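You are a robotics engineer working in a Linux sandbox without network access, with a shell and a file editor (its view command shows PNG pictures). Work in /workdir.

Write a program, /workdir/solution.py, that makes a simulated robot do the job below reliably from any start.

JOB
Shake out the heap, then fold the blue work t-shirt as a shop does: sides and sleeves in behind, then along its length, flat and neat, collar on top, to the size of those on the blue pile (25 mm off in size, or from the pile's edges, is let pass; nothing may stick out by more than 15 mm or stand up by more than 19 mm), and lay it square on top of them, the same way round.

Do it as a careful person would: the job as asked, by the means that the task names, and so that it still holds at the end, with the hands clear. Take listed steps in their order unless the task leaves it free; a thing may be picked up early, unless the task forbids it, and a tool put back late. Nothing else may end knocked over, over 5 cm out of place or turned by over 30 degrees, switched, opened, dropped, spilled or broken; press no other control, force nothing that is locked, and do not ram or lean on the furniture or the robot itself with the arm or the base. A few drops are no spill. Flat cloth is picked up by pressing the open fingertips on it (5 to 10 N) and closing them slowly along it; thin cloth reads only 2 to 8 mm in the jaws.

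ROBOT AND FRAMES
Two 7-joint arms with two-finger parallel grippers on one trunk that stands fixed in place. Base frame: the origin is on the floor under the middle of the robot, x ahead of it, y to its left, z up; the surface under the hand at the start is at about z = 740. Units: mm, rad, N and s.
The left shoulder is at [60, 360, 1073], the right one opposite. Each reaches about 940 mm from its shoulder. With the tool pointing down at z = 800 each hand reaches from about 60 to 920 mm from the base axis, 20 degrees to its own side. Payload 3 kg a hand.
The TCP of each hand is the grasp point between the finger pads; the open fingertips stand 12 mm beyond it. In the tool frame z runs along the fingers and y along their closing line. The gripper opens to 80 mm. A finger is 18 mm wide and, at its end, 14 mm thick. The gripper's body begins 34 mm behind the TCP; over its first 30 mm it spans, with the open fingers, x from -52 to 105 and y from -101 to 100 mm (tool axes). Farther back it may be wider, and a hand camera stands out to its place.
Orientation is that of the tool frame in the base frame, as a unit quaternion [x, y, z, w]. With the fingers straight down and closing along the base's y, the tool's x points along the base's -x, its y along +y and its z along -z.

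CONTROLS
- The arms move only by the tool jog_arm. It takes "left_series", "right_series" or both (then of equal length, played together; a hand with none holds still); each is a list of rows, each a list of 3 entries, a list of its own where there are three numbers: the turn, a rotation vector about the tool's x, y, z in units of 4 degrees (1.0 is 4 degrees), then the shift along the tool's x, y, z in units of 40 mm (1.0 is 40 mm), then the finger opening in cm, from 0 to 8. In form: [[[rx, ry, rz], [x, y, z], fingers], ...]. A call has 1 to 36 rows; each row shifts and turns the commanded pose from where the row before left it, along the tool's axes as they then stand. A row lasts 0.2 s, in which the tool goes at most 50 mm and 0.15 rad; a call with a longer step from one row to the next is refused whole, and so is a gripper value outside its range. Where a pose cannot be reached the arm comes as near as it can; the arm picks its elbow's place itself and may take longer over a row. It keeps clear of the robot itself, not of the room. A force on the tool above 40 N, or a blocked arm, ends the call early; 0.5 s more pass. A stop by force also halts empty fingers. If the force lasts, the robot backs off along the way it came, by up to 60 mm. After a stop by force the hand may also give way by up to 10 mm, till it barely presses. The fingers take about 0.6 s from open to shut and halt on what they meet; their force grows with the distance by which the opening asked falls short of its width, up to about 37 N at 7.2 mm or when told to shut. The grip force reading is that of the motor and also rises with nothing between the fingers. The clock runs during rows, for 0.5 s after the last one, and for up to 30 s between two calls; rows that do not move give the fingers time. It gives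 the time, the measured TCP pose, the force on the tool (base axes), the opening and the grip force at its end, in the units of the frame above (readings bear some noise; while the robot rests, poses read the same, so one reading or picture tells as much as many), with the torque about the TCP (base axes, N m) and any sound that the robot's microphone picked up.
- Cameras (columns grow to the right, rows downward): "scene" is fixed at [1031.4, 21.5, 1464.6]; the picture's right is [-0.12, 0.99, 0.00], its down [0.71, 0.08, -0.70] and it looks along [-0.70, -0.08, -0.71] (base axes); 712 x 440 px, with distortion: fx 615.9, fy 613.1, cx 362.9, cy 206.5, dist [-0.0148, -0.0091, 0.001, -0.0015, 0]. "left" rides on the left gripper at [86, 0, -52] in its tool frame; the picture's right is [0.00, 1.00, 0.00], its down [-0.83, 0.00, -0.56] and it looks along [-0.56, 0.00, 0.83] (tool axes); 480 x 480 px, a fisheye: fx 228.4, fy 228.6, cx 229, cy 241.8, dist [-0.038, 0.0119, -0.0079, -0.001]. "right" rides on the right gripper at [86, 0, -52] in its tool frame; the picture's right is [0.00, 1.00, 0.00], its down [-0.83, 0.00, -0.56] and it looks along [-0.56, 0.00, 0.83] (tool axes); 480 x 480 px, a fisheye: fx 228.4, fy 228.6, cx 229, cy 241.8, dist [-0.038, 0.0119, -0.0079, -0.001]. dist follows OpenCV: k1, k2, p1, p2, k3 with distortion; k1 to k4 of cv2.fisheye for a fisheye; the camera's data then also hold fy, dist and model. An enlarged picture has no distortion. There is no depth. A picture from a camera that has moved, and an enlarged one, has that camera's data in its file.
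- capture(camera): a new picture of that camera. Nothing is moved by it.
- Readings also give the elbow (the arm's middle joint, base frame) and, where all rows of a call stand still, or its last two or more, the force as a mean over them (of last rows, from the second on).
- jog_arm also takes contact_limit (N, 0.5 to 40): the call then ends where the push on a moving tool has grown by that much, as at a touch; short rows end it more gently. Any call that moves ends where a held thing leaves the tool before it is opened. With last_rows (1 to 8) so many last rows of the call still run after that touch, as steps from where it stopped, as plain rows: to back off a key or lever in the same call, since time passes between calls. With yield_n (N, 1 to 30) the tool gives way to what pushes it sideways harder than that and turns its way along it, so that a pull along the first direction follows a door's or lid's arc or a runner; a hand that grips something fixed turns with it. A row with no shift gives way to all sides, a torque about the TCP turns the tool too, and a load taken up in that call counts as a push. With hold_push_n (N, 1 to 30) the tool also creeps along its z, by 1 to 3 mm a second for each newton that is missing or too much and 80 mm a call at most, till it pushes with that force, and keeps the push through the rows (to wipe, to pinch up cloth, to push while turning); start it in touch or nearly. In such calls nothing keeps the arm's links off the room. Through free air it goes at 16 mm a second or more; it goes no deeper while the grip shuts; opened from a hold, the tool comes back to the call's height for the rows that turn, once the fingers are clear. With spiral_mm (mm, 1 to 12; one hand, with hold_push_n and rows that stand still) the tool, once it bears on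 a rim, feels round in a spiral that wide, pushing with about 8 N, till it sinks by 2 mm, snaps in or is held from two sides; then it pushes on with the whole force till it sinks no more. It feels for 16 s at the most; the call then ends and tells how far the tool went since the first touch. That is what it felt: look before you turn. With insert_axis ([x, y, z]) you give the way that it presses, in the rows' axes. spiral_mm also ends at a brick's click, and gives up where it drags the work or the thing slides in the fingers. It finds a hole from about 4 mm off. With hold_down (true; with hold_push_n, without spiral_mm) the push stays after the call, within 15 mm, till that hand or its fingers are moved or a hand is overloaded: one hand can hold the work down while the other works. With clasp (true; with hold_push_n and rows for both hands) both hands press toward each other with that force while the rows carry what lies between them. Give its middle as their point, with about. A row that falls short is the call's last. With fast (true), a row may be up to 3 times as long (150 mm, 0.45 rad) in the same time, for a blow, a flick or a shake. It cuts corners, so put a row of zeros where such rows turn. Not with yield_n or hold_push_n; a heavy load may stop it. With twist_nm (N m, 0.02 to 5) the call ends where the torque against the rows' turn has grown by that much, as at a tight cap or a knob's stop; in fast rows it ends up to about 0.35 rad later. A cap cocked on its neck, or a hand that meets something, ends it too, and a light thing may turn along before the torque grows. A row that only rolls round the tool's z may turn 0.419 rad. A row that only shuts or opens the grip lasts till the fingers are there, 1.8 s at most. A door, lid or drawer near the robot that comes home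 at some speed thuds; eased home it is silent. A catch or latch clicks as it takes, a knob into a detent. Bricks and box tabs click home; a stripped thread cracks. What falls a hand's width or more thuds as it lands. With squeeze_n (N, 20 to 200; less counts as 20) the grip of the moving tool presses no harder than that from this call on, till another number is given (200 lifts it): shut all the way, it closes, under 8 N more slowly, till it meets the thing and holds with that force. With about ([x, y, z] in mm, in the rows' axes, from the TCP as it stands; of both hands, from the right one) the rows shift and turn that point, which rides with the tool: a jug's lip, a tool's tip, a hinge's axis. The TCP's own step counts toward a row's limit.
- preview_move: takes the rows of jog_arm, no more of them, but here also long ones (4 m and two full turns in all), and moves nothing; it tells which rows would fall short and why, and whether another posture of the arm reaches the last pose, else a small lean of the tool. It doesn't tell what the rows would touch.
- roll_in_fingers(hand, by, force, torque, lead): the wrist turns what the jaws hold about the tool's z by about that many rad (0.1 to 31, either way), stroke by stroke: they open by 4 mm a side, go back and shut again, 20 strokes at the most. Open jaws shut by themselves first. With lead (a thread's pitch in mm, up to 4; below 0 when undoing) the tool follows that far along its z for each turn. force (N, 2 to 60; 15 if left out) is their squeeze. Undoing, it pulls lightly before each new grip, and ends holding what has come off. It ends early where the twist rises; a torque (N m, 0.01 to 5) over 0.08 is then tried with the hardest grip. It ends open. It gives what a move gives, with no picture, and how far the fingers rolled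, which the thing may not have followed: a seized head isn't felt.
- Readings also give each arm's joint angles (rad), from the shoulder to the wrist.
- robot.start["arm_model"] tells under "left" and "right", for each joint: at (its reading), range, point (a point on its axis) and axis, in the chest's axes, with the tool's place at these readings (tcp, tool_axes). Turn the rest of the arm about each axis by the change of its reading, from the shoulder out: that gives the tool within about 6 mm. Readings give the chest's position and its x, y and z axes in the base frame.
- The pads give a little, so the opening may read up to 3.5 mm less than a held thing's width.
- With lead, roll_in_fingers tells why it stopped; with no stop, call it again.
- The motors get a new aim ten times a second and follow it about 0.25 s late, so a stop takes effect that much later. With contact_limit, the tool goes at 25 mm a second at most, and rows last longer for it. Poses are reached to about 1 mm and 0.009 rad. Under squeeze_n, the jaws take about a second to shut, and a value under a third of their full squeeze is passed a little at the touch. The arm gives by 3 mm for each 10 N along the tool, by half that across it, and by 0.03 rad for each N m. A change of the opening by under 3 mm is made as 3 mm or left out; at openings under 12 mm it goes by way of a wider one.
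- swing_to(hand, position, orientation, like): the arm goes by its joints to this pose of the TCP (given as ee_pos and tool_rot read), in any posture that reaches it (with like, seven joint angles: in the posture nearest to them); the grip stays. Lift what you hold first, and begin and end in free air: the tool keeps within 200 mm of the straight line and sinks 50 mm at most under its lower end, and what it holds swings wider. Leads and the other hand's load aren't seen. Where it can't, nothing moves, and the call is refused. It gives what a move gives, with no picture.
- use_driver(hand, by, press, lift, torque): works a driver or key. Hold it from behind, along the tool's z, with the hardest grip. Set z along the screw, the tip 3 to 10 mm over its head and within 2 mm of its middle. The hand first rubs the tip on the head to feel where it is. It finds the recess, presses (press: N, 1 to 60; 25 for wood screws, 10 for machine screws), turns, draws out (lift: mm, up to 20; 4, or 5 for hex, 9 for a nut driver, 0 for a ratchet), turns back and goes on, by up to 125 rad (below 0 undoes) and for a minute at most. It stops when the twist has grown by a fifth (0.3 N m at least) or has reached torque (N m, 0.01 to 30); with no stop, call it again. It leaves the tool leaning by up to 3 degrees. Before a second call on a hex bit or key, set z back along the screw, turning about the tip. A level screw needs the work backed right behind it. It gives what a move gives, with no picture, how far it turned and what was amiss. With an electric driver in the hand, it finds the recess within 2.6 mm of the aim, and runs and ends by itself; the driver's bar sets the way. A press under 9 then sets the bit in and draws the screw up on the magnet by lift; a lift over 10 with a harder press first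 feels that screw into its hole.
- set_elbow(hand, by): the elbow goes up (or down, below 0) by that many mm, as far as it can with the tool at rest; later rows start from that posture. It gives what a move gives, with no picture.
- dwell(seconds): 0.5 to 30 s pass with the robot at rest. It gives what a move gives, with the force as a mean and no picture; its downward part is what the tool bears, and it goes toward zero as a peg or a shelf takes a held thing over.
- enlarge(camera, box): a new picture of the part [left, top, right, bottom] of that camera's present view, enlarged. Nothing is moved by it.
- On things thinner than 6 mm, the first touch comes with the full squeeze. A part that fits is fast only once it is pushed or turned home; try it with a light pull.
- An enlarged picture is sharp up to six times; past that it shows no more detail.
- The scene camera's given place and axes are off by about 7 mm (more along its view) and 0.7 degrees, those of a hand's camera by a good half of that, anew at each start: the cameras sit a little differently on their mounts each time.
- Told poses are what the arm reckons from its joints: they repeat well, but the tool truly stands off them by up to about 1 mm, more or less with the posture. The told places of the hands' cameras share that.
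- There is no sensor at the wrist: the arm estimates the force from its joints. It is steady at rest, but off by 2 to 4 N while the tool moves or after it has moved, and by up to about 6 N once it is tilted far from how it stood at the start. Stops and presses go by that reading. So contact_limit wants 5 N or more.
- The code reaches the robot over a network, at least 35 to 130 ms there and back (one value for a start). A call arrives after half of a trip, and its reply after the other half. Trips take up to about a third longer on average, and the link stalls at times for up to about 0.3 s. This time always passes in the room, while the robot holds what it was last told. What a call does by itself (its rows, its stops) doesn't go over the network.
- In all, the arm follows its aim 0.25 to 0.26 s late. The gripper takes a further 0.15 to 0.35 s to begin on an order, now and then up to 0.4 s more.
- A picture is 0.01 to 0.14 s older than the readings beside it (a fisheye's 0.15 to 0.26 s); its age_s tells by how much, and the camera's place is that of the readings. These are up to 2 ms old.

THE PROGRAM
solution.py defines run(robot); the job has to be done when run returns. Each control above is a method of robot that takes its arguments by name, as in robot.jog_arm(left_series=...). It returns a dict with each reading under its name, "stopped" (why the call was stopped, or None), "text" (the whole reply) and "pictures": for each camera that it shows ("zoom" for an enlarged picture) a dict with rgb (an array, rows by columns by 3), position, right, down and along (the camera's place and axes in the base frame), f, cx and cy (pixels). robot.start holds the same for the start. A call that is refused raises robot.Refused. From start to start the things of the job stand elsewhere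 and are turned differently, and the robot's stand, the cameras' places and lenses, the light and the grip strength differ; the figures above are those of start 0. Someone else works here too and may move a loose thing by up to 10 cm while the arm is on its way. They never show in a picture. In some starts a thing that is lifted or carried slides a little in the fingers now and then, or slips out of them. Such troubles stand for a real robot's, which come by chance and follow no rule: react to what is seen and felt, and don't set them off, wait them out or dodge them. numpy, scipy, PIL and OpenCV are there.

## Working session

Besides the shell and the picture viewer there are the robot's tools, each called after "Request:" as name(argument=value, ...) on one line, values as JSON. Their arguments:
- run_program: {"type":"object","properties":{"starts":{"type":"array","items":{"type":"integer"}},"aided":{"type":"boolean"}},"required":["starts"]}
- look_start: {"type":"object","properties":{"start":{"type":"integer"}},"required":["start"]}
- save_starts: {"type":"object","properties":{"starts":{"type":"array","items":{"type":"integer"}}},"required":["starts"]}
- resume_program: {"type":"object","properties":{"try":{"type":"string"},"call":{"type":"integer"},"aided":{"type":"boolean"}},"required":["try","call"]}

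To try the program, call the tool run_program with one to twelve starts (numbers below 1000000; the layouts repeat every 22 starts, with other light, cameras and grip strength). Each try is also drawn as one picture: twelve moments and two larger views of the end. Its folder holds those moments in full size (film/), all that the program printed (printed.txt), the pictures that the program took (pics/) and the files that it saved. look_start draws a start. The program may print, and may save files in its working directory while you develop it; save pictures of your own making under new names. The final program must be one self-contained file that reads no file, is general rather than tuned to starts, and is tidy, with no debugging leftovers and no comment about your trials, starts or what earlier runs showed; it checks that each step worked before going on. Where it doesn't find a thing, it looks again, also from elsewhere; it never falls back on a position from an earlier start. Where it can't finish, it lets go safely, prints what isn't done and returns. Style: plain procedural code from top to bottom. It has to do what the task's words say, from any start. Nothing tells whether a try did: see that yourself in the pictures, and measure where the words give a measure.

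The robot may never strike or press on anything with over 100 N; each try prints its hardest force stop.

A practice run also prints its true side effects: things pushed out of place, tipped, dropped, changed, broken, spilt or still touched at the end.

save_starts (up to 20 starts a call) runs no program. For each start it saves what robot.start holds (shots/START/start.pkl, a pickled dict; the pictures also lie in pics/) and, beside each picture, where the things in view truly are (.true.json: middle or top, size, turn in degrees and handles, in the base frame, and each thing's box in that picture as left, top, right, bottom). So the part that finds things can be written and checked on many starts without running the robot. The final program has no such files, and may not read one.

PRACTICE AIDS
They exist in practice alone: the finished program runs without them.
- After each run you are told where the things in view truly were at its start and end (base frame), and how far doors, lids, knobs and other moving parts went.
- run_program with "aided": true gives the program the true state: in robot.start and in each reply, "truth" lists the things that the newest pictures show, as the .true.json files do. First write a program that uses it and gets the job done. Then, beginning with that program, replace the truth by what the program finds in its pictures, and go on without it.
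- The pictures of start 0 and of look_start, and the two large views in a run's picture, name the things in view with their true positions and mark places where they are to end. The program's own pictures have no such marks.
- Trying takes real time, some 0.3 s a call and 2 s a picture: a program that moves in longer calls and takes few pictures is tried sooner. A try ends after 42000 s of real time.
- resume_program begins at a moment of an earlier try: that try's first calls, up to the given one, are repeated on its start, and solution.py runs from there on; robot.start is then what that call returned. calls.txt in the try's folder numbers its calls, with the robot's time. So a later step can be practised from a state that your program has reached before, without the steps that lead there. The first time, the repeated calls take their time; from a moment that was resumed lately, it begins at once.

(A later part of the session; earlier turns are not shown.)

```bash
cd /workdir && cat src/d_fold.py src/e_pile.py
```

```text
# ---------------------------------------------------------------- folding

def crease_of(rim):
    """The near edge of the shirt: a point on it, the way to the collar and the way across."""
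    near = [rim[np.abs(rim[:, 1] - y) < 5] for y in np.arange(rim[:, 1].min() + 70, rim[:, 1].max() - 40, 10)]
    edge = [points[np.argmin(points[:, 0])] for points in near if (points[:, 0] < rim[:, 0].min() + 130).any()]
    require(len(edge) > max(10, 0.4 * len(near)), "the shirt's near edge is not in view")
    point, up = fit_line(np.array(edge))
    up = -up * np.sign(up[1])
    require(abs(heading(up) + 90) < 12, "the shirt lies askew")
    return point, up, turned(up, 90)


def fold_far_side(view, rim):
    """Folds the far side and its sleeve over the back of the shirt; gives the middle of the strip."""
    fit, miss = fit_side(rim, -1, -90, 30)
    crease, up, out = crease_of(rim)
    breadth = state["breadth"]
    corner = corner_of(rim, out - up) + 14 * (up - out)
    sleeve = on_table(fit, (-338, 503))
    sleeve -= np.clip(reach("right", sleeve) - 770, 0, 40) * out
    dbg_img("facedown", view, None, [sleeve, corner, crease], [on_table(fit, side_points(-1))]); dbg("facedown", fit=fit, miss=miss, hemwidth=(corner - crease) @ out + 14, armpit=(on_table(fit, SIDE[6] * [-1, 1]) - crease) @ out, crease=crease, up=heading(up))
    require(miss < 12 and abs((corner - crease) @ out + 14 - HALF_BODY - breadth / 2) < 45,
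            "the near side was not folded in straight")
    pinch(45, 2, left=(corner, heading(up), 0, 0), right=(sleeve, heading(-up), 0, 0))
    goals = {}
    for hand, spot, spare in (("left", corner, 30), ("right", sleeve, 45)):
        start = (spot - crease) @ out
        end = 2 * breadth - start + spare   # the fingers gather some cloth, and the fold takes some
        rise = (start - end) / 2
        goals[hand] = [(*(spot + share * (end - start) * out), height) for share, height in
                       ((0.2, 0.55 * rise), (0.5, 0.85 * rise), (0.8, 0.55 * rise + 8), (1, 18))]
    carry(route(220, **goals))
    let_go(24, left=-35 * out, right=-35 * out)
    return vec(crease[0] + breadth / 2, (rim[:, 1].min() + rim[:, 1].max()) / 2)


def strip_frame(rim):
    """The frame of a folded strip, its rim as (along, across) in that frame, and its two sides from hem to collar."""
    crease, up, out = crease_of(rim)
    along, across = (rim - crease) @ up, (rim - crease) @ out
    stations = np.linspace(along.min() + 30, along.max() - 65, 8)
    cuts = [across[np.abs(along - station) < 10] for station in stations]
    require(all(len(cut) for cut in cuts), "the shirt's sides are not in view")
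    return (crease, up, out), along, across, np.array([(cut.min(), cut.max()) for cut in cuts])


def fold_length(middle, collar_y):
    """Draws the strip by its hem until the collar is at collar_y, and lays the hem over onto the shoulders."""
    view, _, rim = look_along(middle + [45, 0], 7)
    (crease, up, out), along, across, sides = strip_frame(rim)
    widths = np.ptp(sides, axis=1)
    length, breadth = state["pile_size"][0], state["breadth"]
    dbg_img("strip", view); dbg("strip", widths=widths, length=np.ptp(along), crease=crease, up=heading(up))
    require(np.abs(widths - breadth).max() < 35 and abs(np.ptp(along) - LENGTH) < 40,
            "the sides were not folded in straight")
    spots, half = {}, max(widths[0] / 2 - 23, 107)
    for hand, offset, pitch in (("right", -half, NEAR_PITCH), ("left", half, FAR_PITCH)):
        side = sides[0].mean() + offset
        edge = along[np.abs(across - side) < 8].min()
        spots[hand] = (crease + side * out + (edge + 15) * up, heading(out), pitch, -6)
    span = np.linalg.norm(spots["left"][0] - spots["right"][0])
    start = (spots["left"][0] + spots["right"][0]) / 2
    x = max((crease + along.max() * up + sides[-1].mean() * out)[0], state["near"] + breadth / 2)

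    def both(xy, height, yaw=0.0, roll=0.0):
        return in_line("right", "left", span, xy, height, yaw, roll)

    move(500, **hover(50, 200, left=spots["left"]))     # out of the right hand's way
    pinch(50, 5, **spots)
    limit = SHOULDER["right"][1] + np.sqrt(800 ** 2 - (x - span / 2 - SHOULDER["right"][0]) ** 2)
    y = min(collar_y + 440, limit)
    height = 330 + collar_y + 440 - y
    carry(through(250, 1, None, both(start, 40, heading(out)), both((start + [x, y]) / 2, 0.6 * height),
                  both(vec(x, y), height)))
    for _ in range(3):
        view, mask, rim = shirt_in(capture("right"), 8)
        short = collar_y - rim[:, 1].min()
        dbg_img("drawn", view, mask); dbg("drawn", short=short, y=y, height=height)
        if short < 8 or height > 440:
            break
        step = min(short, limit - y)
        y, height = y + step, min(height + short - step, 450)
        carry(through(200, 1, None, both(vec(x, y), height)))
    top = collar_y - short
    carry(through(250, 1, None, both(vec(x, top + length + 10), 270), both(vec(x, top + 230), 190)))
    view, mask, rim = shirt_in(capture("right"), 3)
    tip = rim[:, 1].min()
    side = rim[(np.abs(rim[:, 1] - tip - 125) < 50) & (rim[:, 0] < x - 70), 0]
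    require(len(side) > 20 and abs(tip - top) < 50, "the shoulders were not found")
    x = np.median(side) + widths[-3:].mean() / 2
    neck = min(rim[np.abs(rim[:, 0] - x) < 15, 1].min(), tip + 30)
    end, back = vec(x, neck + 55), vec(0, 1)
    dbg_img("aim", view, mask, [end]); dbg("aim", end=end, x=x, tip=tip, top=top, neckrim=neck)
    carry(through(160, 0, None, both(end + 70 * back, 120, 0, 5), both(end + 15 * back, 55, -1, 10),
                  both(end, 24, -2, 13)))
    let_go(30, left=-45 * back, right=-45 * back)
    dbg("folded")
    move(500, left=[place("left") + [0, 60, 80]], right=[place("right") + [30, -130, 60], (560, -480, 300, 0, 0, 80, 0)])
    return end + 80 * back


def measure_packet(middle):
    """The spots on the shoulders of the folded shirt, its yaw and the y of its collar."""
    view, mask, rim = shirt_in(look(300, left=middle)["left"], 14)
    (crease, up, out), along, across, sides = strip_frame(rim)
    size = vec(np.ptp(along), np.median(np.ptp(sides, axis=1)))
    dbg_img("packet", view, mask); dbg("packet", size=size, widths=np.ptp(sides, axis=1), mids=sides.mean(1), up=heading(up))
    droop = np.clip(rim[:, 1].min() + state["pile_size"][0] - state["left"], 0, 35)     # over the table's end
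    require((np.abs(size - state["pile_size"]) < [28 + droop, 28]).all(), "the folded shirt has the wrong size")
    spots = {}
    for hand, offset in (("left", -107), ("right", 107)):
        side = np.median(sides.mean(1)) + offset
        spots[hand] = crease + side * out + (along[np.abs(across - side) < 6].max() - 26) * up
    dbg("ends", left=spots["left"], right=spots["right"])
    return spots, heading(out), rim[:, 1].min()


# ---------------------------------------------------------------- onto the pile

def laying_reach(centre, yaw):
    """How far the left hand has to reach to lay the shirt on a pile that stands so."""
    return reach("left", centre + turned([125, 110], yaw))


def pile_station(collar_y):
    """The middle and yaw that bring the pile beside a folded shirt with its collar there.

    A pushed board slides square to its edge, so it can go along an arc and come back the same way."""
    home, home_yaw, breadth = state["pile"], state["pile_yaw"], state["pile_size"][1]
    options = []
    for bend in range(-12, 23, 2):
        centre = home
        for _ in range(3):
            corners = vec(0, breadth) + max(state["near"], 300) - centre[0]
            y = collar_y - breadth / 2 - 75 - np.max(corners * np.tan(np.radians(home_yaw + bend)))
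            centre = vec(home[0] - (y - home[1]) * np.tan(np.radians(home_yaw + bend / 2)), y)
        nearest = min((centre + turned([-175, side], home_yaw + bend))[0] for side in (-110, 110))
        cost = laying_reach(centre, home_yaw + bend) + 3 * max(300 - nearest, 0) + abs(bend)
        options.append((cost, centre, home_yaw + bend))
    return min(options, key=lambda option: option[0])[1:]


def collar_station():
    """Where the folded shirt's collar has to lie for the left hand to reach over the pile beside it."""
    last = min(state["left"] + 60 - state["pile_size"][0], -70)
    return next((y for y in np.arange(-180, last, 5) if laying_reach(*pile_station(y)) < 815), last)


def find_board(height):
    """The middle and yaw of the pile as it stands now."""
    centre, yaw, _ = find_pile(state["pile_now"], height)
    state["pile_now"] = centre
    mark_pile(centre, yaw)
    return centre, yaw


def push_board(goal, side, pitch, height):
    """Pushes the board by its left (side 1) or right (side -1) edge along an arc; gives the pile's middle and yaw."""
    centre, yaw = find_board(height)
    for _ in range(4):
        distance = side * (centre - goal) @ turned([0, 1], yaw)
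        if distance < 12:
            break
        bend = np.clip(2 * (heading(side * (centre - goal)) - 90 - yaw), -distance / 11, distance / 11)
        distance /= np.cos(np.radians(bend / 2))
        path = []
        for share, gap in [(0, 30)] + [(share, 4) for share in np.linspace(0, 1, 7)] + [(1, 35)]:
            middle = centre - turned([0, side * share * distance], yaw + share * bend / 2)
            spots = middle + turned([(-along, side * (BOARD_EDGE + gap)) for along in range(0, 121, 5)], yaw + share * bend)
            spot = spots[np.argmin(np.maximum(reach("right", spots), 772))]
            path.append((*spot, 4.2, yaw + share * bend - 90 * side, pitch, 80, 0))
        above = (*path[0][:2], height + 110, *path[0][3:])
        untwist("right", above, max(side, 0))
        move(500, right=above)
        with suppress(Setback):     # the next look tells how far the board went
            move(200, right=(None, None, 18))
            play(route(100, right=path[0]), contact_limit=20)
            state["pile_now"] = goal
            play(route(130, 0, route(80, right=path[1]), right=path[2:]))
        move(300, right=(None, None, height + 130))
        centre, yaw = find_board(height)
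    dbg_result(); dbg("pushed", off=centre - goal, yaw=yaw, home_yaw=state["pile_yaw"])
    require(np.linalg.norm(centre - goal) < 40, "the board did not go where it was pushed")
    return centre, yaw


def lay_on_pile(spots, yaw, centre, pile_yaw):
    """Lifts the folded shirt by its shoulders, turns its front to the robot and lays it away over the pile."""
    span = np.linalg.norm(spots["left"] - spots["right"])
    back, up, across = turned([0, 1], yaw), turned([1, 0], pile_yaw), pile_yaw - 90

    def both(xy, height, yaw, roll=0.0):
        return in_line("left", "right", span, xy, height, yaw, roll)

    for depth in (0, 22, 36):
        start = (spots["left"] + spots["right"]) / 2 + depth * back
        pinch(70, 7, 110, left=(spots["left"] + depth * back, yaw, NEAR_PITCH, 11),
              right=(spots["right"] + depth * back, yaw, FAR_PITCH, 11))
        play(through(200, 1, None, both(start + 20 * back, 100, yaw)))
        dbg("lifted")
        if min(width(hand) for hand in HANDS) > 4.5:    # the shoulder alone, without the hem, is thinner
            break
        play(through(150, 0, None, both(start - 5 * back, 16, yaw, 11)))
        let_go(40, left=-30 * back, right=-30 * back)
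    else:
        raise Setback("the fingers did not catch both halves of the shirt")
    state["on_pile"] = True
    fold = centre - (state["pile_size"][0] / 2 + 8) * up
    hang = LENGTH / 2 - 69 - 0.7 * depth    # less the collar and the part that the fingers have gathered
    clear = hang + PILE_TOP + 45
    carry(through(200, 1, None, both(start + 80 * back, 230, yaw - 10), both(start + 120 * back, clear, yaw - 35),
                  both((start + fold) / 2 + [0, 40], clear, across + 15), both(fold - 15 * up, clear, across)))
    dbg("over", "scene", "right")
    end = fold + (hang + 31) * up
    carry(through(120, 0, None, both(fold - 15 * up, PILE_TOP + hang + 20, across),
                  both(fold + 0.33 * hang * up, PILE_TOP + 0.92 * hang, across),
                  both(fold + 0.66 * hang * up, PILE_TOP + 0.66 * hang, across), both(end - 45 * up, PILE_TOP + 105, across, -5),
                  both(end - 12 * up, PILE_TOP + 45, across, -10), both(end, PILE_TOP + 14, across, -15)))
    dbg("down")
    let_go(30, 120, left=45 * up, right=45 * up)
    move(500, left=(480, 250, 330, 0, 0, 80, 0))
```

```bash
cd /workdir && cat src/f_run.py
```

```text
# ---------------------------------------------------------------- smoothing and checking

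ON_PILE = CELL * np.moveaxis(np.mgrid[115:-116:-1, 100:-101:-1], 0, -1)     # (along, across) from the pile's middle
INNER = (np.abs(ON_PILE - [9, 0]) < [147, 122]).all(-1)


def agreement(pictures, points):
    """How well the grain of the cloth matches between the pictures at these points; -1 where one shows no cloth."""
    grains, empty = [], False
    for picture in pictures:
        rgb, seen = sample(picture, points)
        light = np.log(rgb.sum(2, dtype=np.float32) + 20)
        grain = cv2.GaussianBlur(light, (0, 0), 0.8) - cv2.GaussianBlur(light, (0, 0), 3)
        grain = np.clip(grain, -0.05, 0.05) * cv2.erode(seen.astype(np.uint8), np.ones((15, 15)))
        grains.append(grain / (np.sqrt(cv2.GaussianBlur(grain ** 2, (0, 0), 4)) + 0.002))
        empty = empty | seen & ~rgb.any(2)
    count = np.count_nonzero(grains, 0)
    pairs = np.sum(grains, 0) ** 2 - np.sum(np.square(grains), 0)
    return np.where(empty, -1, cv2.GaussianBlur(pairs / np.maximum(count * (count - 1), 6), (0, 0), 6))


def scan_pile(centre, yaw):
    """The heights of the pile's top, the cells of its outline and those of its print, from six close views."""
    pictures = []
    for offset in ((-75, 95), (-60, 10), (-85, -100), (70, -85), (85, -20), (60, 90)):
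        picture = look(250, right=centre + turned(offset, yaw))["right"]
        cloth = tidy(ndimage.binary_closing(blueness(picture["rgb"]) > 0.2, iterations=6), 5)
        pictures.append(dict(picture, rgb=picture["rgb"] * cloth[..., None], raw=picture["rgb"]))
    xy, levels = centre + turned(ON_PILE, yaw), PILE_TOP + np.arange(-24, 74, 2.0)
    scores = np.array([agreement(pictures, at_height(xy, level)) for level in levels])
    heights = ndimage.grey_opening(ndimage.median_filter(levels[np.argmax(scores, 0)], 11), 9)
    outline = largest(scores[np.searchsorted(levels, np.median(heights[INNER]) - 8)] > -1)
    views, seen = map(np.array, zip(*(sample(picture, np.dstack([xy, TABLE + heights])) for picture in pictures)))
    red = views[..., 0].sum(0) / np.maximum(seen.sum(0), 1)
    printed = (red > 1.6 * np.median(red[INNER]) + 12) & (np.abs(ON_PILE) < [100, 118]).all(-1)
    dbg_scan(pictures, centre, yaw, heights, outline, printed, views.sum(0) / np.maximum(seen.sum(0), 1)[..., None])
    require(printed.sum() * CELL ** 2 > 500, "the topmost shirt does not lie face up")
    return heights, outline, printed


def print_line(printed, across):
    """How far along the pile the line of the print runs, so far out from the middle."""
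    points = ON_PILE[printed]
    return np.polyval(np.polyfit(points[:, 1], points[:, 0], 1), across)


def tug(spot, distance, yaw):
    """Strokes the cloth at the spot on the pile toward the collar."""
    move(500, right=[(*spot, PILE_TOP + 80, yaw, 0, 14, 0), (None, None, PILE_TOP + 35)])
    move(90, right=(None, None, PILE_TOP + 16))
    press(["right"], 5, [14] * 5, [measured("right")[1].inv().apply([*turned([distance / 5, 0], yaw), 0])] * 5)
    move(200, right=(None, None, PILE_TOP + 80))


def pat(centre, yaw, heights, collar):
    """Pats the shirt down where it stands highest, and brushes the tips of the collar outward."""
    left_over, spots = np.where(INNER, heights, 0), []
    while left_over.max() > 20 and len(spots) < 14:
        spot = np.clip(ON_PILE.reshape(-1, 2)[np.argmax(left_over)], [-150, -95], [130, 95])
        spots.append((spot, max(9, 0.5 * left_over.max() - 7), 0))
        left_over[(np.abs(ON_PILE - spot) < [36, 62]).all(-1)] = 0
    spots = sorted(spots, key=lambda s: heading(s[0]) % 360) + [(vec(collar - 35, side), 19, 45) for side in (-76, 76)]
    high, rows = PILE_TOP + heights[INNER].max() + 22, None
    move(500, right=(*(centre + turned(spots[0][0], yaw)), high + 30, yaw, 0, 30, 0))
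    for spot, low, brush in spots:
        rows = route(220, 0, rows, right=(*(centre + turned(spot, yaw)), high))
        rows = route(130, 1, rows, right=[(None, None, PILE_TOP + low),
                                          (*(centre + turned(spot + [brush, 0], yaw)), PILE_TOP + low - 0.27 * brush)])
        rows = route(160, 0, rows, right=(None, None, high))
    with suppress(Setback):     # a lump that does not give shows in the next scan
        play(rows)
    move(300, right=(None, None, high + 60))


def smooth_out(centre, yaw, bare):
    """Draws the shoulders out and pats the shirt flat, then compares it with the scan of the bare pile."""
    base, sides = np.median(bare[0][INNER]) + 6, vec(-100, 100)
    for rounds in range(5):
        heights, outline, printed = scan_pile(centre, yaw)
        top, shorts = heights[INNER].max() - base, print_line(bare[2], sides) - print_line(printed, sides)
        dbg("smooth", base=base, top=top, median=np.median(heights[INNER]) - base, shorts=shorts, shift=ON_PILE[printed].mean(0) - ON_PILE[bare[2]].mean(0), box=np.r_[ON_PILE[outline].min(0), ON_PILE[outline].max(0)]); dbg_result()
        require(top < 66, "the shirt is bunched up")
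        if rounds == 4 or rounds and top < 27 + 3 * rounds and shorts.max() < 14:
            break
        for side, short in zip(sides, shorts):
            if short > 14 and rounds < 3:
                tug(centre + turned([print_line(printed, side) + 100, side], yaw), min(0.7 * short - 4 + 6 * rounds, 45), yaw)
        pat(centre, yaw, heights - base, print_line(printed, 0) + 160)
    shirt, pile = ON_PILE[outline], ON_PILE[bare[1]]
    require(heights[INNER].max() - np.median(heights[INNER]) < 19, "the shirt does not lie flat on the pile")
    require(np.abs([shirt.min(0) - pile.min(0), shirt.max(0) - pile.max(0), shorts]).max() < 25,
            "the shirt does not lie square on the pile")


# ---------------------------------------------------------------- the job

def trail(hand):
    """Lifts the shirt with one hand and trails it down over the table, so that its lowest end lies free."""
    left = state["left"] - 125
    right = min(max(state["left"] - 500, state["pile_left"] + 140), left)
    start, end = (min(left, 40), right) if hand == "right" else (max(right, -200), left)
    near, far = max(state["near"] + 130, 420), state["near"] + 390
    move(350, **{hand: [(None, None, max(place(hand)[2], 450)), (near, start, 700, 0, 0, 0, 0),
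                        (far, end, 300), (far - 60, end, 90)]})
    state["away_from"] = vec(far - 30, end)


def put_down():
    """Lays down whatever the hands hold, lets go and draws them clear."""
    for hand in HANDS:
        take_up(hand)
    with suppress(Setback):
        for hand, other in (HANDS, HANDS[::-1]):
            if holds(hand) and place(hand)[2] > 120:
                let_go(60, 10, **{other: (0, 0)})
                park(other)
                trail(hand)
                state["on_pile"] = False
    with suppress(Setback):
        let_go(60, 60, left=(0, 0), right=(0, 0))
    for hand in sorted(HANDS, key=lambda h: place(h)[0]):
        with suppress(Setback):
            park(hand)


def return_board():
    """Pushes the board back to where it stood."""
    if state["board_moved"]:
        push_board(state["pile"], 1, 9, PILE_TOP + 20 * state["on_pile"])
        state.update(board_moved=False, pile_bound=0.0)


def clear_pile():
    """Takes a badly laid shirt off the pile again."""
    with suppress(Setback):     # the fingers catch nothing on the bare pile
        pinch(60, PILE_TOP + 20, 150, feel=7, left=(state["pile_now"] + [20, 110], 0, 0, 0))
        carry(route(250, left=(None, None, 300)))
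    put_down()
    state["on_pile"] = False


def fold_onto_pile():
    """Does the whole job once, from the shirt as it lies."""
    if state["on_pile"]:
        clear_pile()
    return_board()
    middle = fold_length(fold_far_side(*spread_face_down()), collar_station())
    collar_y = measure_packet(middle)[2]
    state["pile_bound"] = collar_y - 15
    move(500, left=(480, 300, 330, 0, 0, 80, 0))
    state["pile"], state["pile_yaw"] = find_board(PILE_TOP)
    state["board_moved"] = True
    centre, pile_yaw = push_board(pile_station(min(collar_y, -60))[0], -1, 4, PILE_TOP)
    bare = scan_pile(centre, pile_yaw)
    move(500, right=(560, -480, 300, 0, 0, 80, 0))
    spots, yaw, _ = measure_packet(middle)
    move(500, left=(420, 200, 300, 0, 0, 80, 0))
    lay_on_pile(spots, yaw, centre, pile_yaw)
    smooth_out(centre, pile_yaw, bare)


def keep_trying(step, tries, until=np.inf):
    """Repeats a step until it works, within so many tries and that time; gives what went wrong last, if anything."""
    for _ in range(tries):
        try:
            step()
            return None
        except (Setback, ValueError, IndexError, cv2.error) as setback:
            problem = str(setback)
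            print("Setback:", problem)
            dbg_setback(setback)
            put_down()
        if state["reply"]["time"] > until:
            break
    return problem


def run(robot):
    begin(robot)
    problem = keep_trying(survey, 3) or keep_trying(fold_onto_pile, 20, DBG["until"])
    if problem:
        print("Not done: the shirt does not lie neatly folded on the pile;", problem)
    problem = keep_trying(return_board, 3)
    if problem:
        print("Not done: the pile's board is not back in its place;", problem)
    for hand in HANDS:
        with suppress(Setback):
            park(hand)
    dbg("end")
```

```bash
cd /workdir && cat src/b_survey.py src/c_unfold.py
```

```text
# ---------------------------------------------------------------- the table and the pile

PILE_TOP, BOARD_EDGE = 47.0, 160.0      # the pile's height, and half the width of the board under it


def woodiness(rgb):
    soft = cv2.GaussianBlur(rgb.astype(np.float32), (0, 0), 1.0)
    return (soft[..., 1] - soft[..., 2]) / (soft[..., 1] + soft[..., 2] + 12)


def table_in(picture, spot):
    """The cells that have the colour of the table top at the spot."""
    view = from_above(picture, 0)[0]
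    tone, light = woodiness(view), cv2.GaussianBlur(view[..., 1], (0, 0), 1.5)
    here = np.linalg.norm(XY - spot, axis=-1) < 60
    return largest(tidy((tone > 0.6 * np.median(tone[here])) & (light > 0.45 * np.median(light[here])), 5))


def pile_in(picture, spot, height):
    """The middle, the yaw and the (length, width) of the blue pile near the spot, if all of it is in view."""
    view, seen = from_above(picture, height - 6)
    mask = largest(tidy((blueness(view) > 0.25) & seen & (np.abs(XY[..., 1] - spot[1]) < 330)
                        & (XY[..., 1] < state["pile_bound"]), 5))
    if mask.sum() * CELL ** 2 < 50000:
        return None
    rim, share = rim_of(mask, seen)
    if share < 0.9:
        return None
    yaw = near_angle(cv2.minAreaRect(rim.astype(np.float32))[2], 0, 90)
    along, across = turned(rim - rim.mean(0), -yaw).T
    edges = [(np.abs(along) < 0.36 * np.ptp(along)) & (side * across > 0.4 * np.ptp(across)) for side in (-1, 1)]
    if min(edge.sum() for edge in edges) < 20:
        return None
    yaw = np.mean([near_angle(heading(fit_line(rim[edge])[1]), yaw, 180) for edge in edges])
    along, across = turned(rim, -yaw).T
    sides = [np.percentile(across[edge], share) for edge, share in zip(edges, (15, 85))]
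    ends = np.percentile(along, [1, 99.8])
    dbg_img("pile", view, mask)
    return turned([ends.mean(), np.mean(sides)], yaw), float(yaw), vec(np.ptp(ends), np.ptp(sides)) + CELL


def find_pile(spot, height=PILE_TOP):
    """Looks for the pile until it is seen from straight above."""
    for offset in ((0, 0), (0, -150), (0, 150), (120, 0)):
        aim = spot + offset
        for _ in range(3):
            pile = pile_in(look(height + 290, right=aim)["right"], aim, height)
            if pile is None:
                break
            if np.linalg.norm(pile[0] - aim) < 50:
                dbg("pile", centre=pile[0], yaw=pile[1], size=pile[2], true=thing("folded") + thing("board"))
                return pile
            aim = pile[0]
    raise Setback("the pile was not found")


def calibrate(**spots):
    """Finds how far each camera sits off its told place, from how the view shifts when the hand turns."""
    looks = [(look(300, outward, **spots), {h: measured(h)[1].as_matrix()[:2, :2] for h in spots}) for outward in (90, 0)]
    for hand, spot in spots.items():
        grid = at_height(spot + np.moveaxis(np.mgrid[-170:170, -170:170], 0, -1).astype(float), 35)
        first, second = (blueness(sample(pictures[hand], grid)[0]) for pictures, _ in looks)
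        match = cv2.matchTemplate(second, first[30:-30, 30:-30], cv2.TM_CCOEFF_NORMED)
        shift = np.array(np.unravel_index(np.argmax(match), match.shape)) - 30
        offset = np.linalg.solve(looks[0][1][hand] - looks[1][1][hand], shift)
        dbg("calibrate", hand=hand, match=float(match.max()) * 100, offset=offset)
        if match.max() > 0.9 and np.linalg.norm(offset) < 18:
            state["camera_offset"][hand][:2] += offset


def survey():
    """Finds the table's near and left edges, and the pile."""
    pictures = look(390, left=(420, 120), right=(470, -720))
    pile = pile_in(pictures["right"], (450, -720), PILE_TOP)
    centre = find_pile(vec(480, -720))[0] if pile is None else pile[0]
    view, seen = from_above(pictures["left"], 30)
    heap = largest(tidy((blueness(view) > 0.2) & seen & (XY[..., 1] > centre[1] + 250)))
    calibrate(right=centre, **({"left": XY[heap].mean(0).astype(float)} if heap.any() else {}))
    centre, yaw, size = find_pile(centre)
    state.update(pile=centre, pile_now=centre, pile_yaw=yaw, pile_size=size, breadth=size[1] - 6)
    mark_pile(centre, yaw)
    wood = table_in(pictures["right"], vec(centre[0] - 60, state["pile_left"] + 120))
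    columns = np.nonzero((XY[0, :, 1] < -250) & (XY[0, :, 1] > -900) & wood.any(0))[0]
    require(len(columns) > 50, "the table's near edge was not found")
    state["near"] = float(np.percentile([XY[wood[:, c], c, 0].min() for c in columns], 30))
    wood = table_in(pictures["left"], vec(centre[0] - 120, max(state["pile_left"] + 120, -380)))
    rows = np.nonzero((abs(XY[:, 0, 0] - state["near"] - 120) < 110) & wood.any(1))[0]
    require(len(rows) > 30, "the table's left end was not found")
    state["left"] = float(np.percentile([XY[r, wood[r], 1].max() for r in rows], 75))
    dbg("survey", near=state["near"], left=state["left"], pile_left=state["pile_left"])


def mark_pile(centre, yaw):
    """Notes how far to the left the pile stands, so that it is not taken for the shirt."""
    length, breadth = state["pile_size"]
    state["pile_left"] = centre[1] + breadth / 2 + length / 2 * abs(np.sin(np.radians(yaw))) + 22


# ---------------------------------------------------------------- the shirt's shape

# One side of the flat shirt, from the collar to the side seam: (out from the middle, up from the hem).
SIDE = np.array([(74, 665), (94, 649), (205, 610), (290, 567), (362, 510), (278, 396), (230, 405), (230, 300)], float)
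HALF_BODY, LENGTH = 230.0, 678.0
CUFF_WAY = unit((114, -84))


def side_points(sign):
    lengths = np.r_[0, np.cumsum(np.linalg.norm(np.diff(SIDE, axis=0), axis=1))]
    along = np.arange(0, lengths[-1], 10.0)
    return np.stack([sign * np.interp(along, lengths, SIDE[:, 0]), np.interp(along, lengths, SIDE[:, 1])], -1)


def on_table(fit, points):
    """Where points of the flat shirt lie; a fit is the middle of the hem and the heading of the collar."""
    return fit[:2] + turned(points, fit[2] - 90)


def fit_side(rim, sign, expected, spread=50):
    """Lays the shoulder and sleeve over the rim; sign is 1 for the side to the right, looking to the collar.

    Gives the fit and its mean miss in mm."""
    blank = np.ones(MAP_SHAPE, np.uint8)
    blank[np.round((MAP_X - rim[:, 0]) / CELL).astype(int), np.round((MAP_Y - rim[:, 1]) / CELL).astype(int)] = 0
    distance = CELL * cv2.distanceTransform(blank, cv2.DIST_L2, 5)

    def misses(points):
        cells = [(MAP_X - points[..., 0]) / CELL, (MAP_Y - points[..., 1]) / CELL]
        return np.minimum(ndimage.map_coordinates(distance, cells, order=1, cval=30), 30)

    model, armpit = side_points(sign), SIDE[6] * [sign, 1]
    trials = []
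    for angle in np.arange(expected - spread, expected + spread + 1, 3.0):
        origins = rim[::4] - turned(armpit, angle - 90)
        scores = misses(origins[:, None] + turned(model[::2], angle - 90)).mean(1)
        trials.append((scores.min(), *origins[np.argmin(scores)], angle))
    centre = model.mean(0)

    def as_fit(p):
        return np.r_[p[:2] - turned(centre, p[2] - 90), p[2]]

    first = np.array(min(trials)[1:])
    first[:2] = on_table(first, centre)
    best = optimize.minimize(lambda p: misses(on_table(as_fit(p), model)).mean(), first, method="Nelder-Mead",
                             options={"initial_simplex": first + np.vstack([np.zeros(3), np.diag([5, 5, 2])]),
                                      "xatol": 0.2, "fatol": 0.02})
    return as_fit(best.x), float(best.fun)


def fit_line(points):
    """A point on the straight edge that most of the points lie on, and its direction."""
    dx, dy, x, y = cv2.fitLine(points.astype(np.float32), cv2.DIST_HUBER, 3, 0.01, 0.01).ravel()
    return vec(x, y), vec(dx, dy)


def corner_of(rim, way):
    scores = rim @ unit(way)
    return rim[scores > scores.max() - 2].mean(0)


def look_along(middle, height=4.0):
    """A view of the whole shirt, its cells and its rim; each half is as the nearer hand sees it."""
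    pictures = look(left=middle + [-30, 185], right=middle + [-5, -170])
    (left_view, left_mask, left_rim), (view, mask, rim) = (shirt_in(pictures[hand], height) for hand in HANDS)
    left_half = XY[..., 1] > middle[1]
    return (np.where(left_half[..., None], left_view, view), np.where(left_half, left_mask, mask),
            np.vstack([left_rim[left_rim[:, 1] > middle[1]], rim[rim[:, 1] <= middle[1]]]))


def shows_print(view, mask):
    """Whether the light print on the chest is to be seen."""
    inner = cv2.erode(mask.astype(np.uint8), np.ones((13, 13))) > 0
    red = cv2.GaussianBlur(view[..., 0].astype(np.float32), (0, 0), 0.8)[inner]
    area = (red > 1.6 * np.median(red) + 12).sum() * CELL ** 2
    dbg("print", area=float(area))
    return area > 300


# ---------------------------------------------------------------- shaking out

def within_grasp(points):
    """Which points lie on the table where the right hand can pinch."""
    x, y = np.moveaxis(points, -1, 0)
    return ((x > max(state["near"] + 15, 295)) & (y < state["left"] - 5) & (y > state["pile_left"] + 25)
            & (reach("right", points) < 810))


def find_end():
    """The end of the shirt that stands out most, or that was last laid free, and the way that it points."""
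    middle = vec(state["near"] + 260, state["left"] - 190)
    for offset in ((0, 0), (0, -250), (150, 0), (-120, 100)):
        try:
            view, mask, rim = shirt_in(look(330, right=middle + offset - [20, 0])["right"], 8)
            break
        except Setback:
            continue
    else:
        raise Setback("the shirt was not found")
    seen_from, middle = middle + offset, XY[mask].mean(0)
    if np.linalg.norm(middle - seen_from) > 90:
        view, mask, rim = shirt_in(look(330, right=np.minimum(middle - [10, 0], [640, 150]))["right"], 8)
    points = XY[mask].astype(float)
    require(within_grasp(points).any(), "the shirt is out of reach")
    scores = np.linalg.norm(points - (points.mean(0) if state["away_from"] is None else state["away_from"]), axis=1)
    end, outward = tip_of(points, scores - 1e4 * ~within_grasp(points))
    dbg_img("heap", view, mask, [end]); dbg("heap", area=len(points) * CELL ** 2, end=end)
    return end, outward


def take_end():
    """Pinches an end of the shirt with the right hand, once a close look shows that it is still there."""
    move(500, left=[(None, None, max(place("left")[2], 300)), (450, 480, 300, -60, 0, 80, 0)])
    for _ in range(2):
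        end, outward = find_end()
        yaw = np.clip(near_angle(heading(-outward), 70), -60, 200)
        move(500, rest=1, **hover(60, 160, right=(end - 22 * outward, yaw, 0, 0)))
        view, mask, rim = shirt_in(capture("right"), 8)
        misses = np.linalg.norm(rim - end, axis=1)
        dbg_img("close", view, mask, [end]); dbg("close", off=misses.min())
        if misses.min() < 14 and mask[np.linalg.norm(XY - end + 22 * outward, axis=-1) < 6].all():
            break
        end = rim[np.argmin(misses)]        # an end that stands up is nearer in than it looks from above
    state["away_from"] = None
    pinch(60, 16, 144, feel=7, right=(end - 22 * outward, yaw, 0, 0))


def hold_by_diagonal():
    """Shakes the shirt out from one end and takes the end that then hangs lowest in the left hand."""
    take_end()
    x, left = max(state["near"] + 170, 500), state["left"]
    y = min(left - 170, 40)
    rows = route(520, right=[(x, y - 50, 340, 20, 0), (x, y, 890, 40)])
    rows = route(700, 1, rows, right=[(x, y, 790), (x, y, 890)] * 2)
    carry(route(300, 2, rows, right=(x, left - 130, 790)))
    dbg("hang")
    carry(route(300, 1, right=[(x, left - 150, 720), (x, left - 450, 560, 60), (x, left - 690, 470, 80)],
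                left=[(None,), (None,), (x + 60, left - 110, 290, -60, -12)]))
    view, mask, _ = shirt_in(capture("left"), 5)
    points = XY[mask].astype(float)
    end, outward = tip_of(points, points[:, 1])
    dbg_img("tail", view, mask, [end]); dbg("tail", end=end, out=outward)
    require(end[1] > left - 315, "the shirt was not taken by an end")
    require(end[0] > state["near"] + 20 and end[1] < left, "the shirt's end did not come to lie on the table")
    pinch(50, 6, feel=4, left=(end - 20 * outward, np.clip(near_angle(heading(-outward), -90), -150, -30), 0, 0))


def hold_by_side():
    """Drags the diagonal over the table, so that a shoulder lies flat, and moves the right hand to it.

    Gives whether the shoulder lay face up."""
    x, y = max(state["near"] + 60, 330) + 330, state["left"] + 10
    rows = route(450, 2, left=[(x - 80, place("left")[1] + 120, 290, -90, 0), (x, y, 550, -90, 25)],
                 right=[(x - 80, y - 680, 550, 80), (x, y - 645, 550, 90, 25)])
    carry(route(350, 0, rows, left=[(x, y, 470), (x - 300, y, 220, -90, 10), (x - 310, y - 30, 220)],
                right=[(x, y - 645, 470), (x - 300, y - 645, 220, 90, 10), (x - 330, y - 590, 60, 90, 0)]))
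    let_go(55, 150, right=(0, 0))
    view, mask, rim = shirt_in(look(290, right=(x - 70, y - 370))["right"])
    fit, miss = fit_side(rim, -1, -48, 18)
    spot = on_table(fit, (-138, 615))
    dbg_img("third", view, mask, [spot], [on_table(fit, side_points(-1))]); dbg("third", fit=fit, miss=miss)
    if miss > 10 or np.linalg.norm(fit[:2] - [x - 588, y - 68]) > 75 or not within_grasp(spot):
        carry(route(300, left=(x - 310, y - 50, 50)))
        state["away_from"] = vec(x + 300, y - 700)      # the ends are most likely in the wrong hands
        raise Setback("no shoulder came to lie flat")
    pinch(50, 2, right=(spot, near_angle(fit[2] + 180, 120), 0, 0))
    return shows_print(view, mask)


def tauten():
    """Draws the hands apart until the cloth between them begins to pull."""
    for _ in range(3):
        pull = (state["reply"]["right_force"][1] - state["reply"]["left_force"][1]) / 2
        dbg("span", span=place("left")[1] - place("right")[1], pull=pull)
        if pull > 2.5:
            break
        carry(route(80, right=place("right") - [0, 15, 0]))
    return place("left")[1] - place("right")[1] - 5


def lay_sideways(span, yaw):
    """Hangs the shirt from its side, shakes it and drags it down onto the table toward the robot.

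    A span of None is felt for; the yaw is that of the right hand. Gives the middle of the shirt."""
    end = max(state["near"] + 25, 320)
    far = min(end + 540, 885, state["near"] + 535)      # short of the shelf on the wall
    y = min(state["left"] - 45, (state["left"] + state["pile_left"] + 640) / 2)
    x = end + 240

    def both(x, height, spread):
        return {"left": (x, y, height, -90, 0), "right": (x, y - spread, height, yaw, 0)}

    if span is None:
        carry(through(450, 0, None, both(x, 400, 440), both(x, 600, 545)))
        span, rows = tauten(), None
    else:
        rows = through(350, 0, None, both(x + 30, 300, span), both(x, 600, span))
    rows = through(700, 1, rows, *[both(x, 510, span), both(x, 600, span)] * 2)
    rows = through(300, 1, rows, both(far - 60, 540, span), both(far, 515, span))
    carry(through(250, 0, rows, both(far - 10, (far - end) / 1.12, span), both(end, 14 if yaw < 0 else 30, span)))
    dbg("laid")
    let_go(left=(0, 20 if yaw < 0 else 0), right=(0, -25))
    return vec(end + 230, y - 310)


def hold_by_fold_line(view, rim):
    """Takes the shirt at both ends of the line on which its far side is to be folded."""
    fit, miss = fit_side(rim, -1, -90, 30)
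    up = turned([1, 0], fit[2])
    out = turned(up, 90)
    line = state["breadth"] / 2 + 5
    shoulder = on_table(fit, (11 - line, np.interp(line - 11, *SIDE[:3].T) - 17))
    corner = corner_of(rim, out - up)
    edge = rim[(np.abs((rim - corner) @ out + HALF_BODY - line) < 12) & ((rim - corner) @ up < 120)]
    dbg_img("open", view, None, [shoulder, corner], [on_table(fit, side_points(-1))]); dbg("open", fit=fit, miss=miss, corner=turned(corner - fit[:2], 90 - fit[2]))
    require(miss < 12 and len(edge) and np.linalg.norm(corner - on_table(fit, (-HALF_BODY, 0))) < 110,
            "the shirt did not come to lie open")
    hem = edge.mean(0) + 15 * up
    yaw = heading(shoulder - hem)
    dbg("line", span=np.linalg.norm(shoulder - hem))
    require(550 < np.linalg.norm(shoulder - hem) < 645, "the shirt does not lie flat")
    pinch(50, 2, left=(hem, yaw, 0, 0), right=(shoulder, yaw, 0, 0))
    return max(np.linalg.norm(shoulder - hem), 608)


def spread_face_down():
    """From the heap to the shirt lying face down, collar to the right, with its near side folded in."""
    hold_by_diagonal()
    face_up = hold_by_side()
    view, mask, rim = look_along(lay_sideways(None, 90))
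    for _ in range(2 if face_up else 1):    # each laying turns the shirt over
        view, mask, rim = look_along(lay_sideways(hold_by_fold_line(view, rim), -90))
    require(not shows_print(view, mask), "the shirt lies face up")
    return view, rim
```

```bash
cd /workdir && cat t14.py && python3 t14.py 029 030 032; cat sm.sh; cat ed.py
```

```text
import glob,re,sys,numpy as np,ast
for d in sorted(sum((glob.glob(f'runs/{p}_start*') for p in sys.argv[1:]),[])):
    L=open(d+'/log.txt').read().split('\n'); src=open(d+'/solution.py').read()
    idx=[i for i,l in enumerate(L) if l.startswith('[ends')]
    if len(idx)<2: continue
    i=idx[-1]; own=lambda l:(np.array(ast.literal_eval(re.search(r'own (\[\[.*?\]\])',l)[1])),np.array(ast.literal_eval(re.search(r'neck (\[.*?\])',l)[1])))
    try: o,n=own(L[i])
    except Exception: continue
    sp=[float(x) for x in re.findall(r'(?:left|right)=\[[-\d.]+, ([-\d.]+)\]',L[i])]
    size=re.search(r'size=\[([\d.]+), ([\d.]+)',L[i-1]).groups()
    W=lambda l:re.findall(r'w=([\d.]+)',l)
    j=next(k for k in range(i,len(L)) if L[k].startswith('[pinched')) if any(l.startswith('[pinched') for l in L[i:]) else None
    k=next((k for k in range(i,len(L)) if L[k].startswith('[over')),None)
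    a=max(k for k in range(i) if L[k].startswith('[aim')); tip=float(re.search(r'tip=([-\d.]+)',L[a])[1]); oa,na=own(L[a]); end=float(re.search(r'end=\[[-\d.]+, ([-\d.]+)',L[a])[1])
    T=[l for l in L if l.startswith('[TRUE')]
    print(d[5:].ljust(12),'aim',round(end-tip),'tip-neck',round(tip-na[1]),'hemw',W(L[a-1]),'L',size[0],'hem',o[:2,1]-n[1],'spot',np.round(np.array(sp)-n[1]),'w',W(L[j-1]) if j else '',W(L[k-1]) if k else '', 'top',[int(float(re.search(r'top=([\d.]+)',t)[1])) for t in T[:1]+T[-1:]])
029_start12  aim 80 tip-neck -21 hemw ['3.2', '4.8'] L 318.5 hem [29 39] spot [35. 35.] w ['8.8', '8.8'] ['8.0', '8.0'] top [40, 31]
029_start13  aim 80 tip-neck -23 hemw ['5.9', '3.1'] L 352.0 hem [27 29] spot [37. 35.] w ['8.0', '9.1'] ['7.0', '8.4'] top [43, 35]
029_start21  aim 80 tip-neck -21 hemw ['4.6', '3.5'] L 353.7 hem [30 57] spot [36. 32.] w ['7.3', '8.4'] ['5.9', '7.8'] top [40, 36]
029_start4   aim 80 tip-neck -12 hemw ['4.4', '3.8'] L 333.1 hem [39 50] spot [29. 33.] w ['8.0', '8.6'] ['6.3', '6.9'] top [39, 30]
030_start1   aim 80 tip-neck -11 hemw ['4.7', '3.4'] L 362.8 hem [38 74] spot [33. 31.] w ['8.7', '8.7'] ['7.4', '3.4'] top [59, 45]
030_start2   aim 80 tip-neck -26 hemw ['3.2', '6.1'] L 355.0 hem [27 30] spot [31. 35.] w ['7.4', '8.5'] ['6.7', '7.0'] top [38, 38]
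030_start3   aim 80 tip-neck -27 hemw ['3.5', '4.2'] L 358.0 hem [27 40] spot [27. 35.] w ['8.6', '7.7'] ['7.4', '7.0'] top [49, 32]
030_start6   aim 80 tip-neck -23 hemw ['4.6', '4.6'] L 348.6 hem [20 44] spot [39. 33.] w ['10.6', '10.6'] ['8.4', '8.6'] top [38, 33]
030_start7   aim 80 tip-neck -8 hemw ['3.5', '3.7'] L 352.9 hem [33 58] spot [31. 41.] w ['8.1', '7.9'] ['6.8', '7.3'] top [45, 33]
030_start9   aim 80 tip-neck -21 hemw ['4.6', '3.2'] L 359.9 hem [24 33] spot [33. 27.] w ['8.7', '8.5'] ['7.7', '7.3'] top [39, 35]
032_start10  aim 73 tip-neck -12 hemw ['5.0', '4.3'] L 328.4 hem [44 59] spot [32. 40.] w ['8.3', '7.6'] ['4.7', '7.2'] top [59, 41]
032_start11  aim 79 tip-neck -27 hemw ['3.9', '4.6'] L 354.3 hem [20 34] spot [24. 38.] w ['8.1', '9.2'] ['7.1', '8.3'] top [40, 35]
032_start14  aim 75 tip-neck -19 hemw ['4.2', '6.5'] L 344.0 hem [21 23] spot [28. 40.] w ['8.0', '8.2'] ['7.0', '7.7'] top [46, 46]
032_start16  aim 77 tip-neck -23 hemw ['4.2', '3.8'] L 351.3 hem [33 28] spot [39. 35.] w ['7.6', '7.2'] ['7.2', '6.8'] top [41, 32]
032_start17  aim 77 tip-neck -20 hemw ['4.4', '6.9'] L 337.1 hem [12 33] spot [27. 53.] w ['10.3', '9.9'] ['8.1', '8.7'] top [60, 59]
032_start18  aim 75 tip-neck -19 hemw ['6.8', '3.8'] L 353.0 hem [24 33] spot [31. 39.] w ['7.4', '8.6'] ['6.6', '7.9'] top [37, 31]
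#!/bin/bash
# sm.sh NNN starts...
r=$1; shift
for s in "$@"; do echo "== $s"; grep -hE "^\[(TRUE|smooth|packet|tail|third|strip|facedown|!!)|!!" runs/${r}_start$s/log.txt | sed -e 's/ own .*//; s/, /,/g; s/ wall=[0-9]*//; s/ mids=[^ ]*//; s/ crease=[^ ]*//; s/\([0-9]\)\.[0-9]\([],]\)/\1\2/g; s/ q=[^ ]*//g' | awk '/^\[packet/{if(p++%2==0)next} {print}' | cut -c1-230; done
def sub(p,*pairs):
    s=open(p).read()
    for a,b in pairs:
        assert s.count(a)==1,(p,a,s.count(a)); s=s.replace(a,b)
    open(p,'w').write(s)
def cut(p,a,b,new=''):
    s=open(p).read(); i=s.index(a); j=s.index(b,i) if b else len(s); open(p,'w').write(s[:i]+new+s[j:])
```

```bash
cd /workdir && cat crop.py && ls runs/032_start10 && python3 crop.py packet 4 runs/032_start10 runs/030_start1 runs/032_start17 runs/030_start7 runs/029_start21 runs/032_start11 runs/029_start4 runs/032_start14
```

```text
import cv2,glob,sys,numpy as np
tag,cols=sys.argv[1],int(sys.argv[2]); ims=[]
for d in sys.argv[3:]:
    f=sorted(glob.glob(f'{d}/d*_{tag}.png'))
    if not f: continue
    im=cv2.imread(f[-1]); im=cv2.copyMakeBorder(im,200,200,200,200,0)
    g=(im[...,1]==255)&(im[...,0]==0); r,c=np.nonzero(g); r,c=int(r.mean()),int(c.mean())
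    im=cv2.resize(np.clip(im[r-90:r+90,c-110:c+110]*1.4,0,255).astype('u1'),None,fx=9/cols,fy=9/cols,interpolation=cv2.INTER_CUBIC); cv2.putText(im,d[5:],(5,18),0,0.6,(0,0,255),2); ims.append(im)
while len(ims)%cols: ims.append(ims[0]*0)
cv2.imwrite('m.png',np.vstack([np.hstack(ims[i:i+cols]) for i in range(0,len(ims),cols)]))
calls.txt
d01_pile.png
d02_pile.png
d03_heap.png
d04_close.png
d05_tail.png
d06_third.png
d07_open.png
d08_open.png
d09_facedown.png
d10_strip.png
d11_drawn.png
d12_drawn.png
d13_drawn.png
d14_aim.png
d15_packet.png
d16_pile.png
d17_pile.png
d18_pile.png
d19_packet.png
d20_over_scene.png
d21_over_right.png
d22_pile.png
d23_pile.png
film
film.png
k01.pkl
k02.pkl
k03.pkl
k04.pkl
k05.pkl
k06.pkl
k07.pkl
k08.pkl
k09.pkl
k10.pkl
k11.pkl
k12.pkl
k13.pkl
k14.pkl
k15.pkl
k16.pkl
k17.pkl
k18.pkl
k19.pkl
k20.pkl
k21.pkl
k22.pkl
k23.pkl
k24.pkl
k25.pkl
k26.pkl
k27.pkl
k28.pkl
k29.pkl
k30.pkl
k31.pkl
k32.pkl
k33.pkl
k34.pkl
k35.pkl
k36.pkl
k37.pkl
k38.pkl
k39.pkl
k40.pkl
k41.pkl
k42.pkl
k43.pkl
k44.pkl
k45.pkl
k46.pkl
k47.pkl
k48.pkl
k49.pkl
k50.pkl
k51.pkl
k52.pkl
k53.pkl
k54.pkl
log.txt
pics
printed.txt
scan1.png
scan2.png
scan3.png
scan4.png
scan5.png
scan6.png
solution.py
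views_pile1.pkl
views_pile2.pkl
views_pile3.pkl
views_pile4.pkl
views_pile5.pkl
views_pile6.pkl
```

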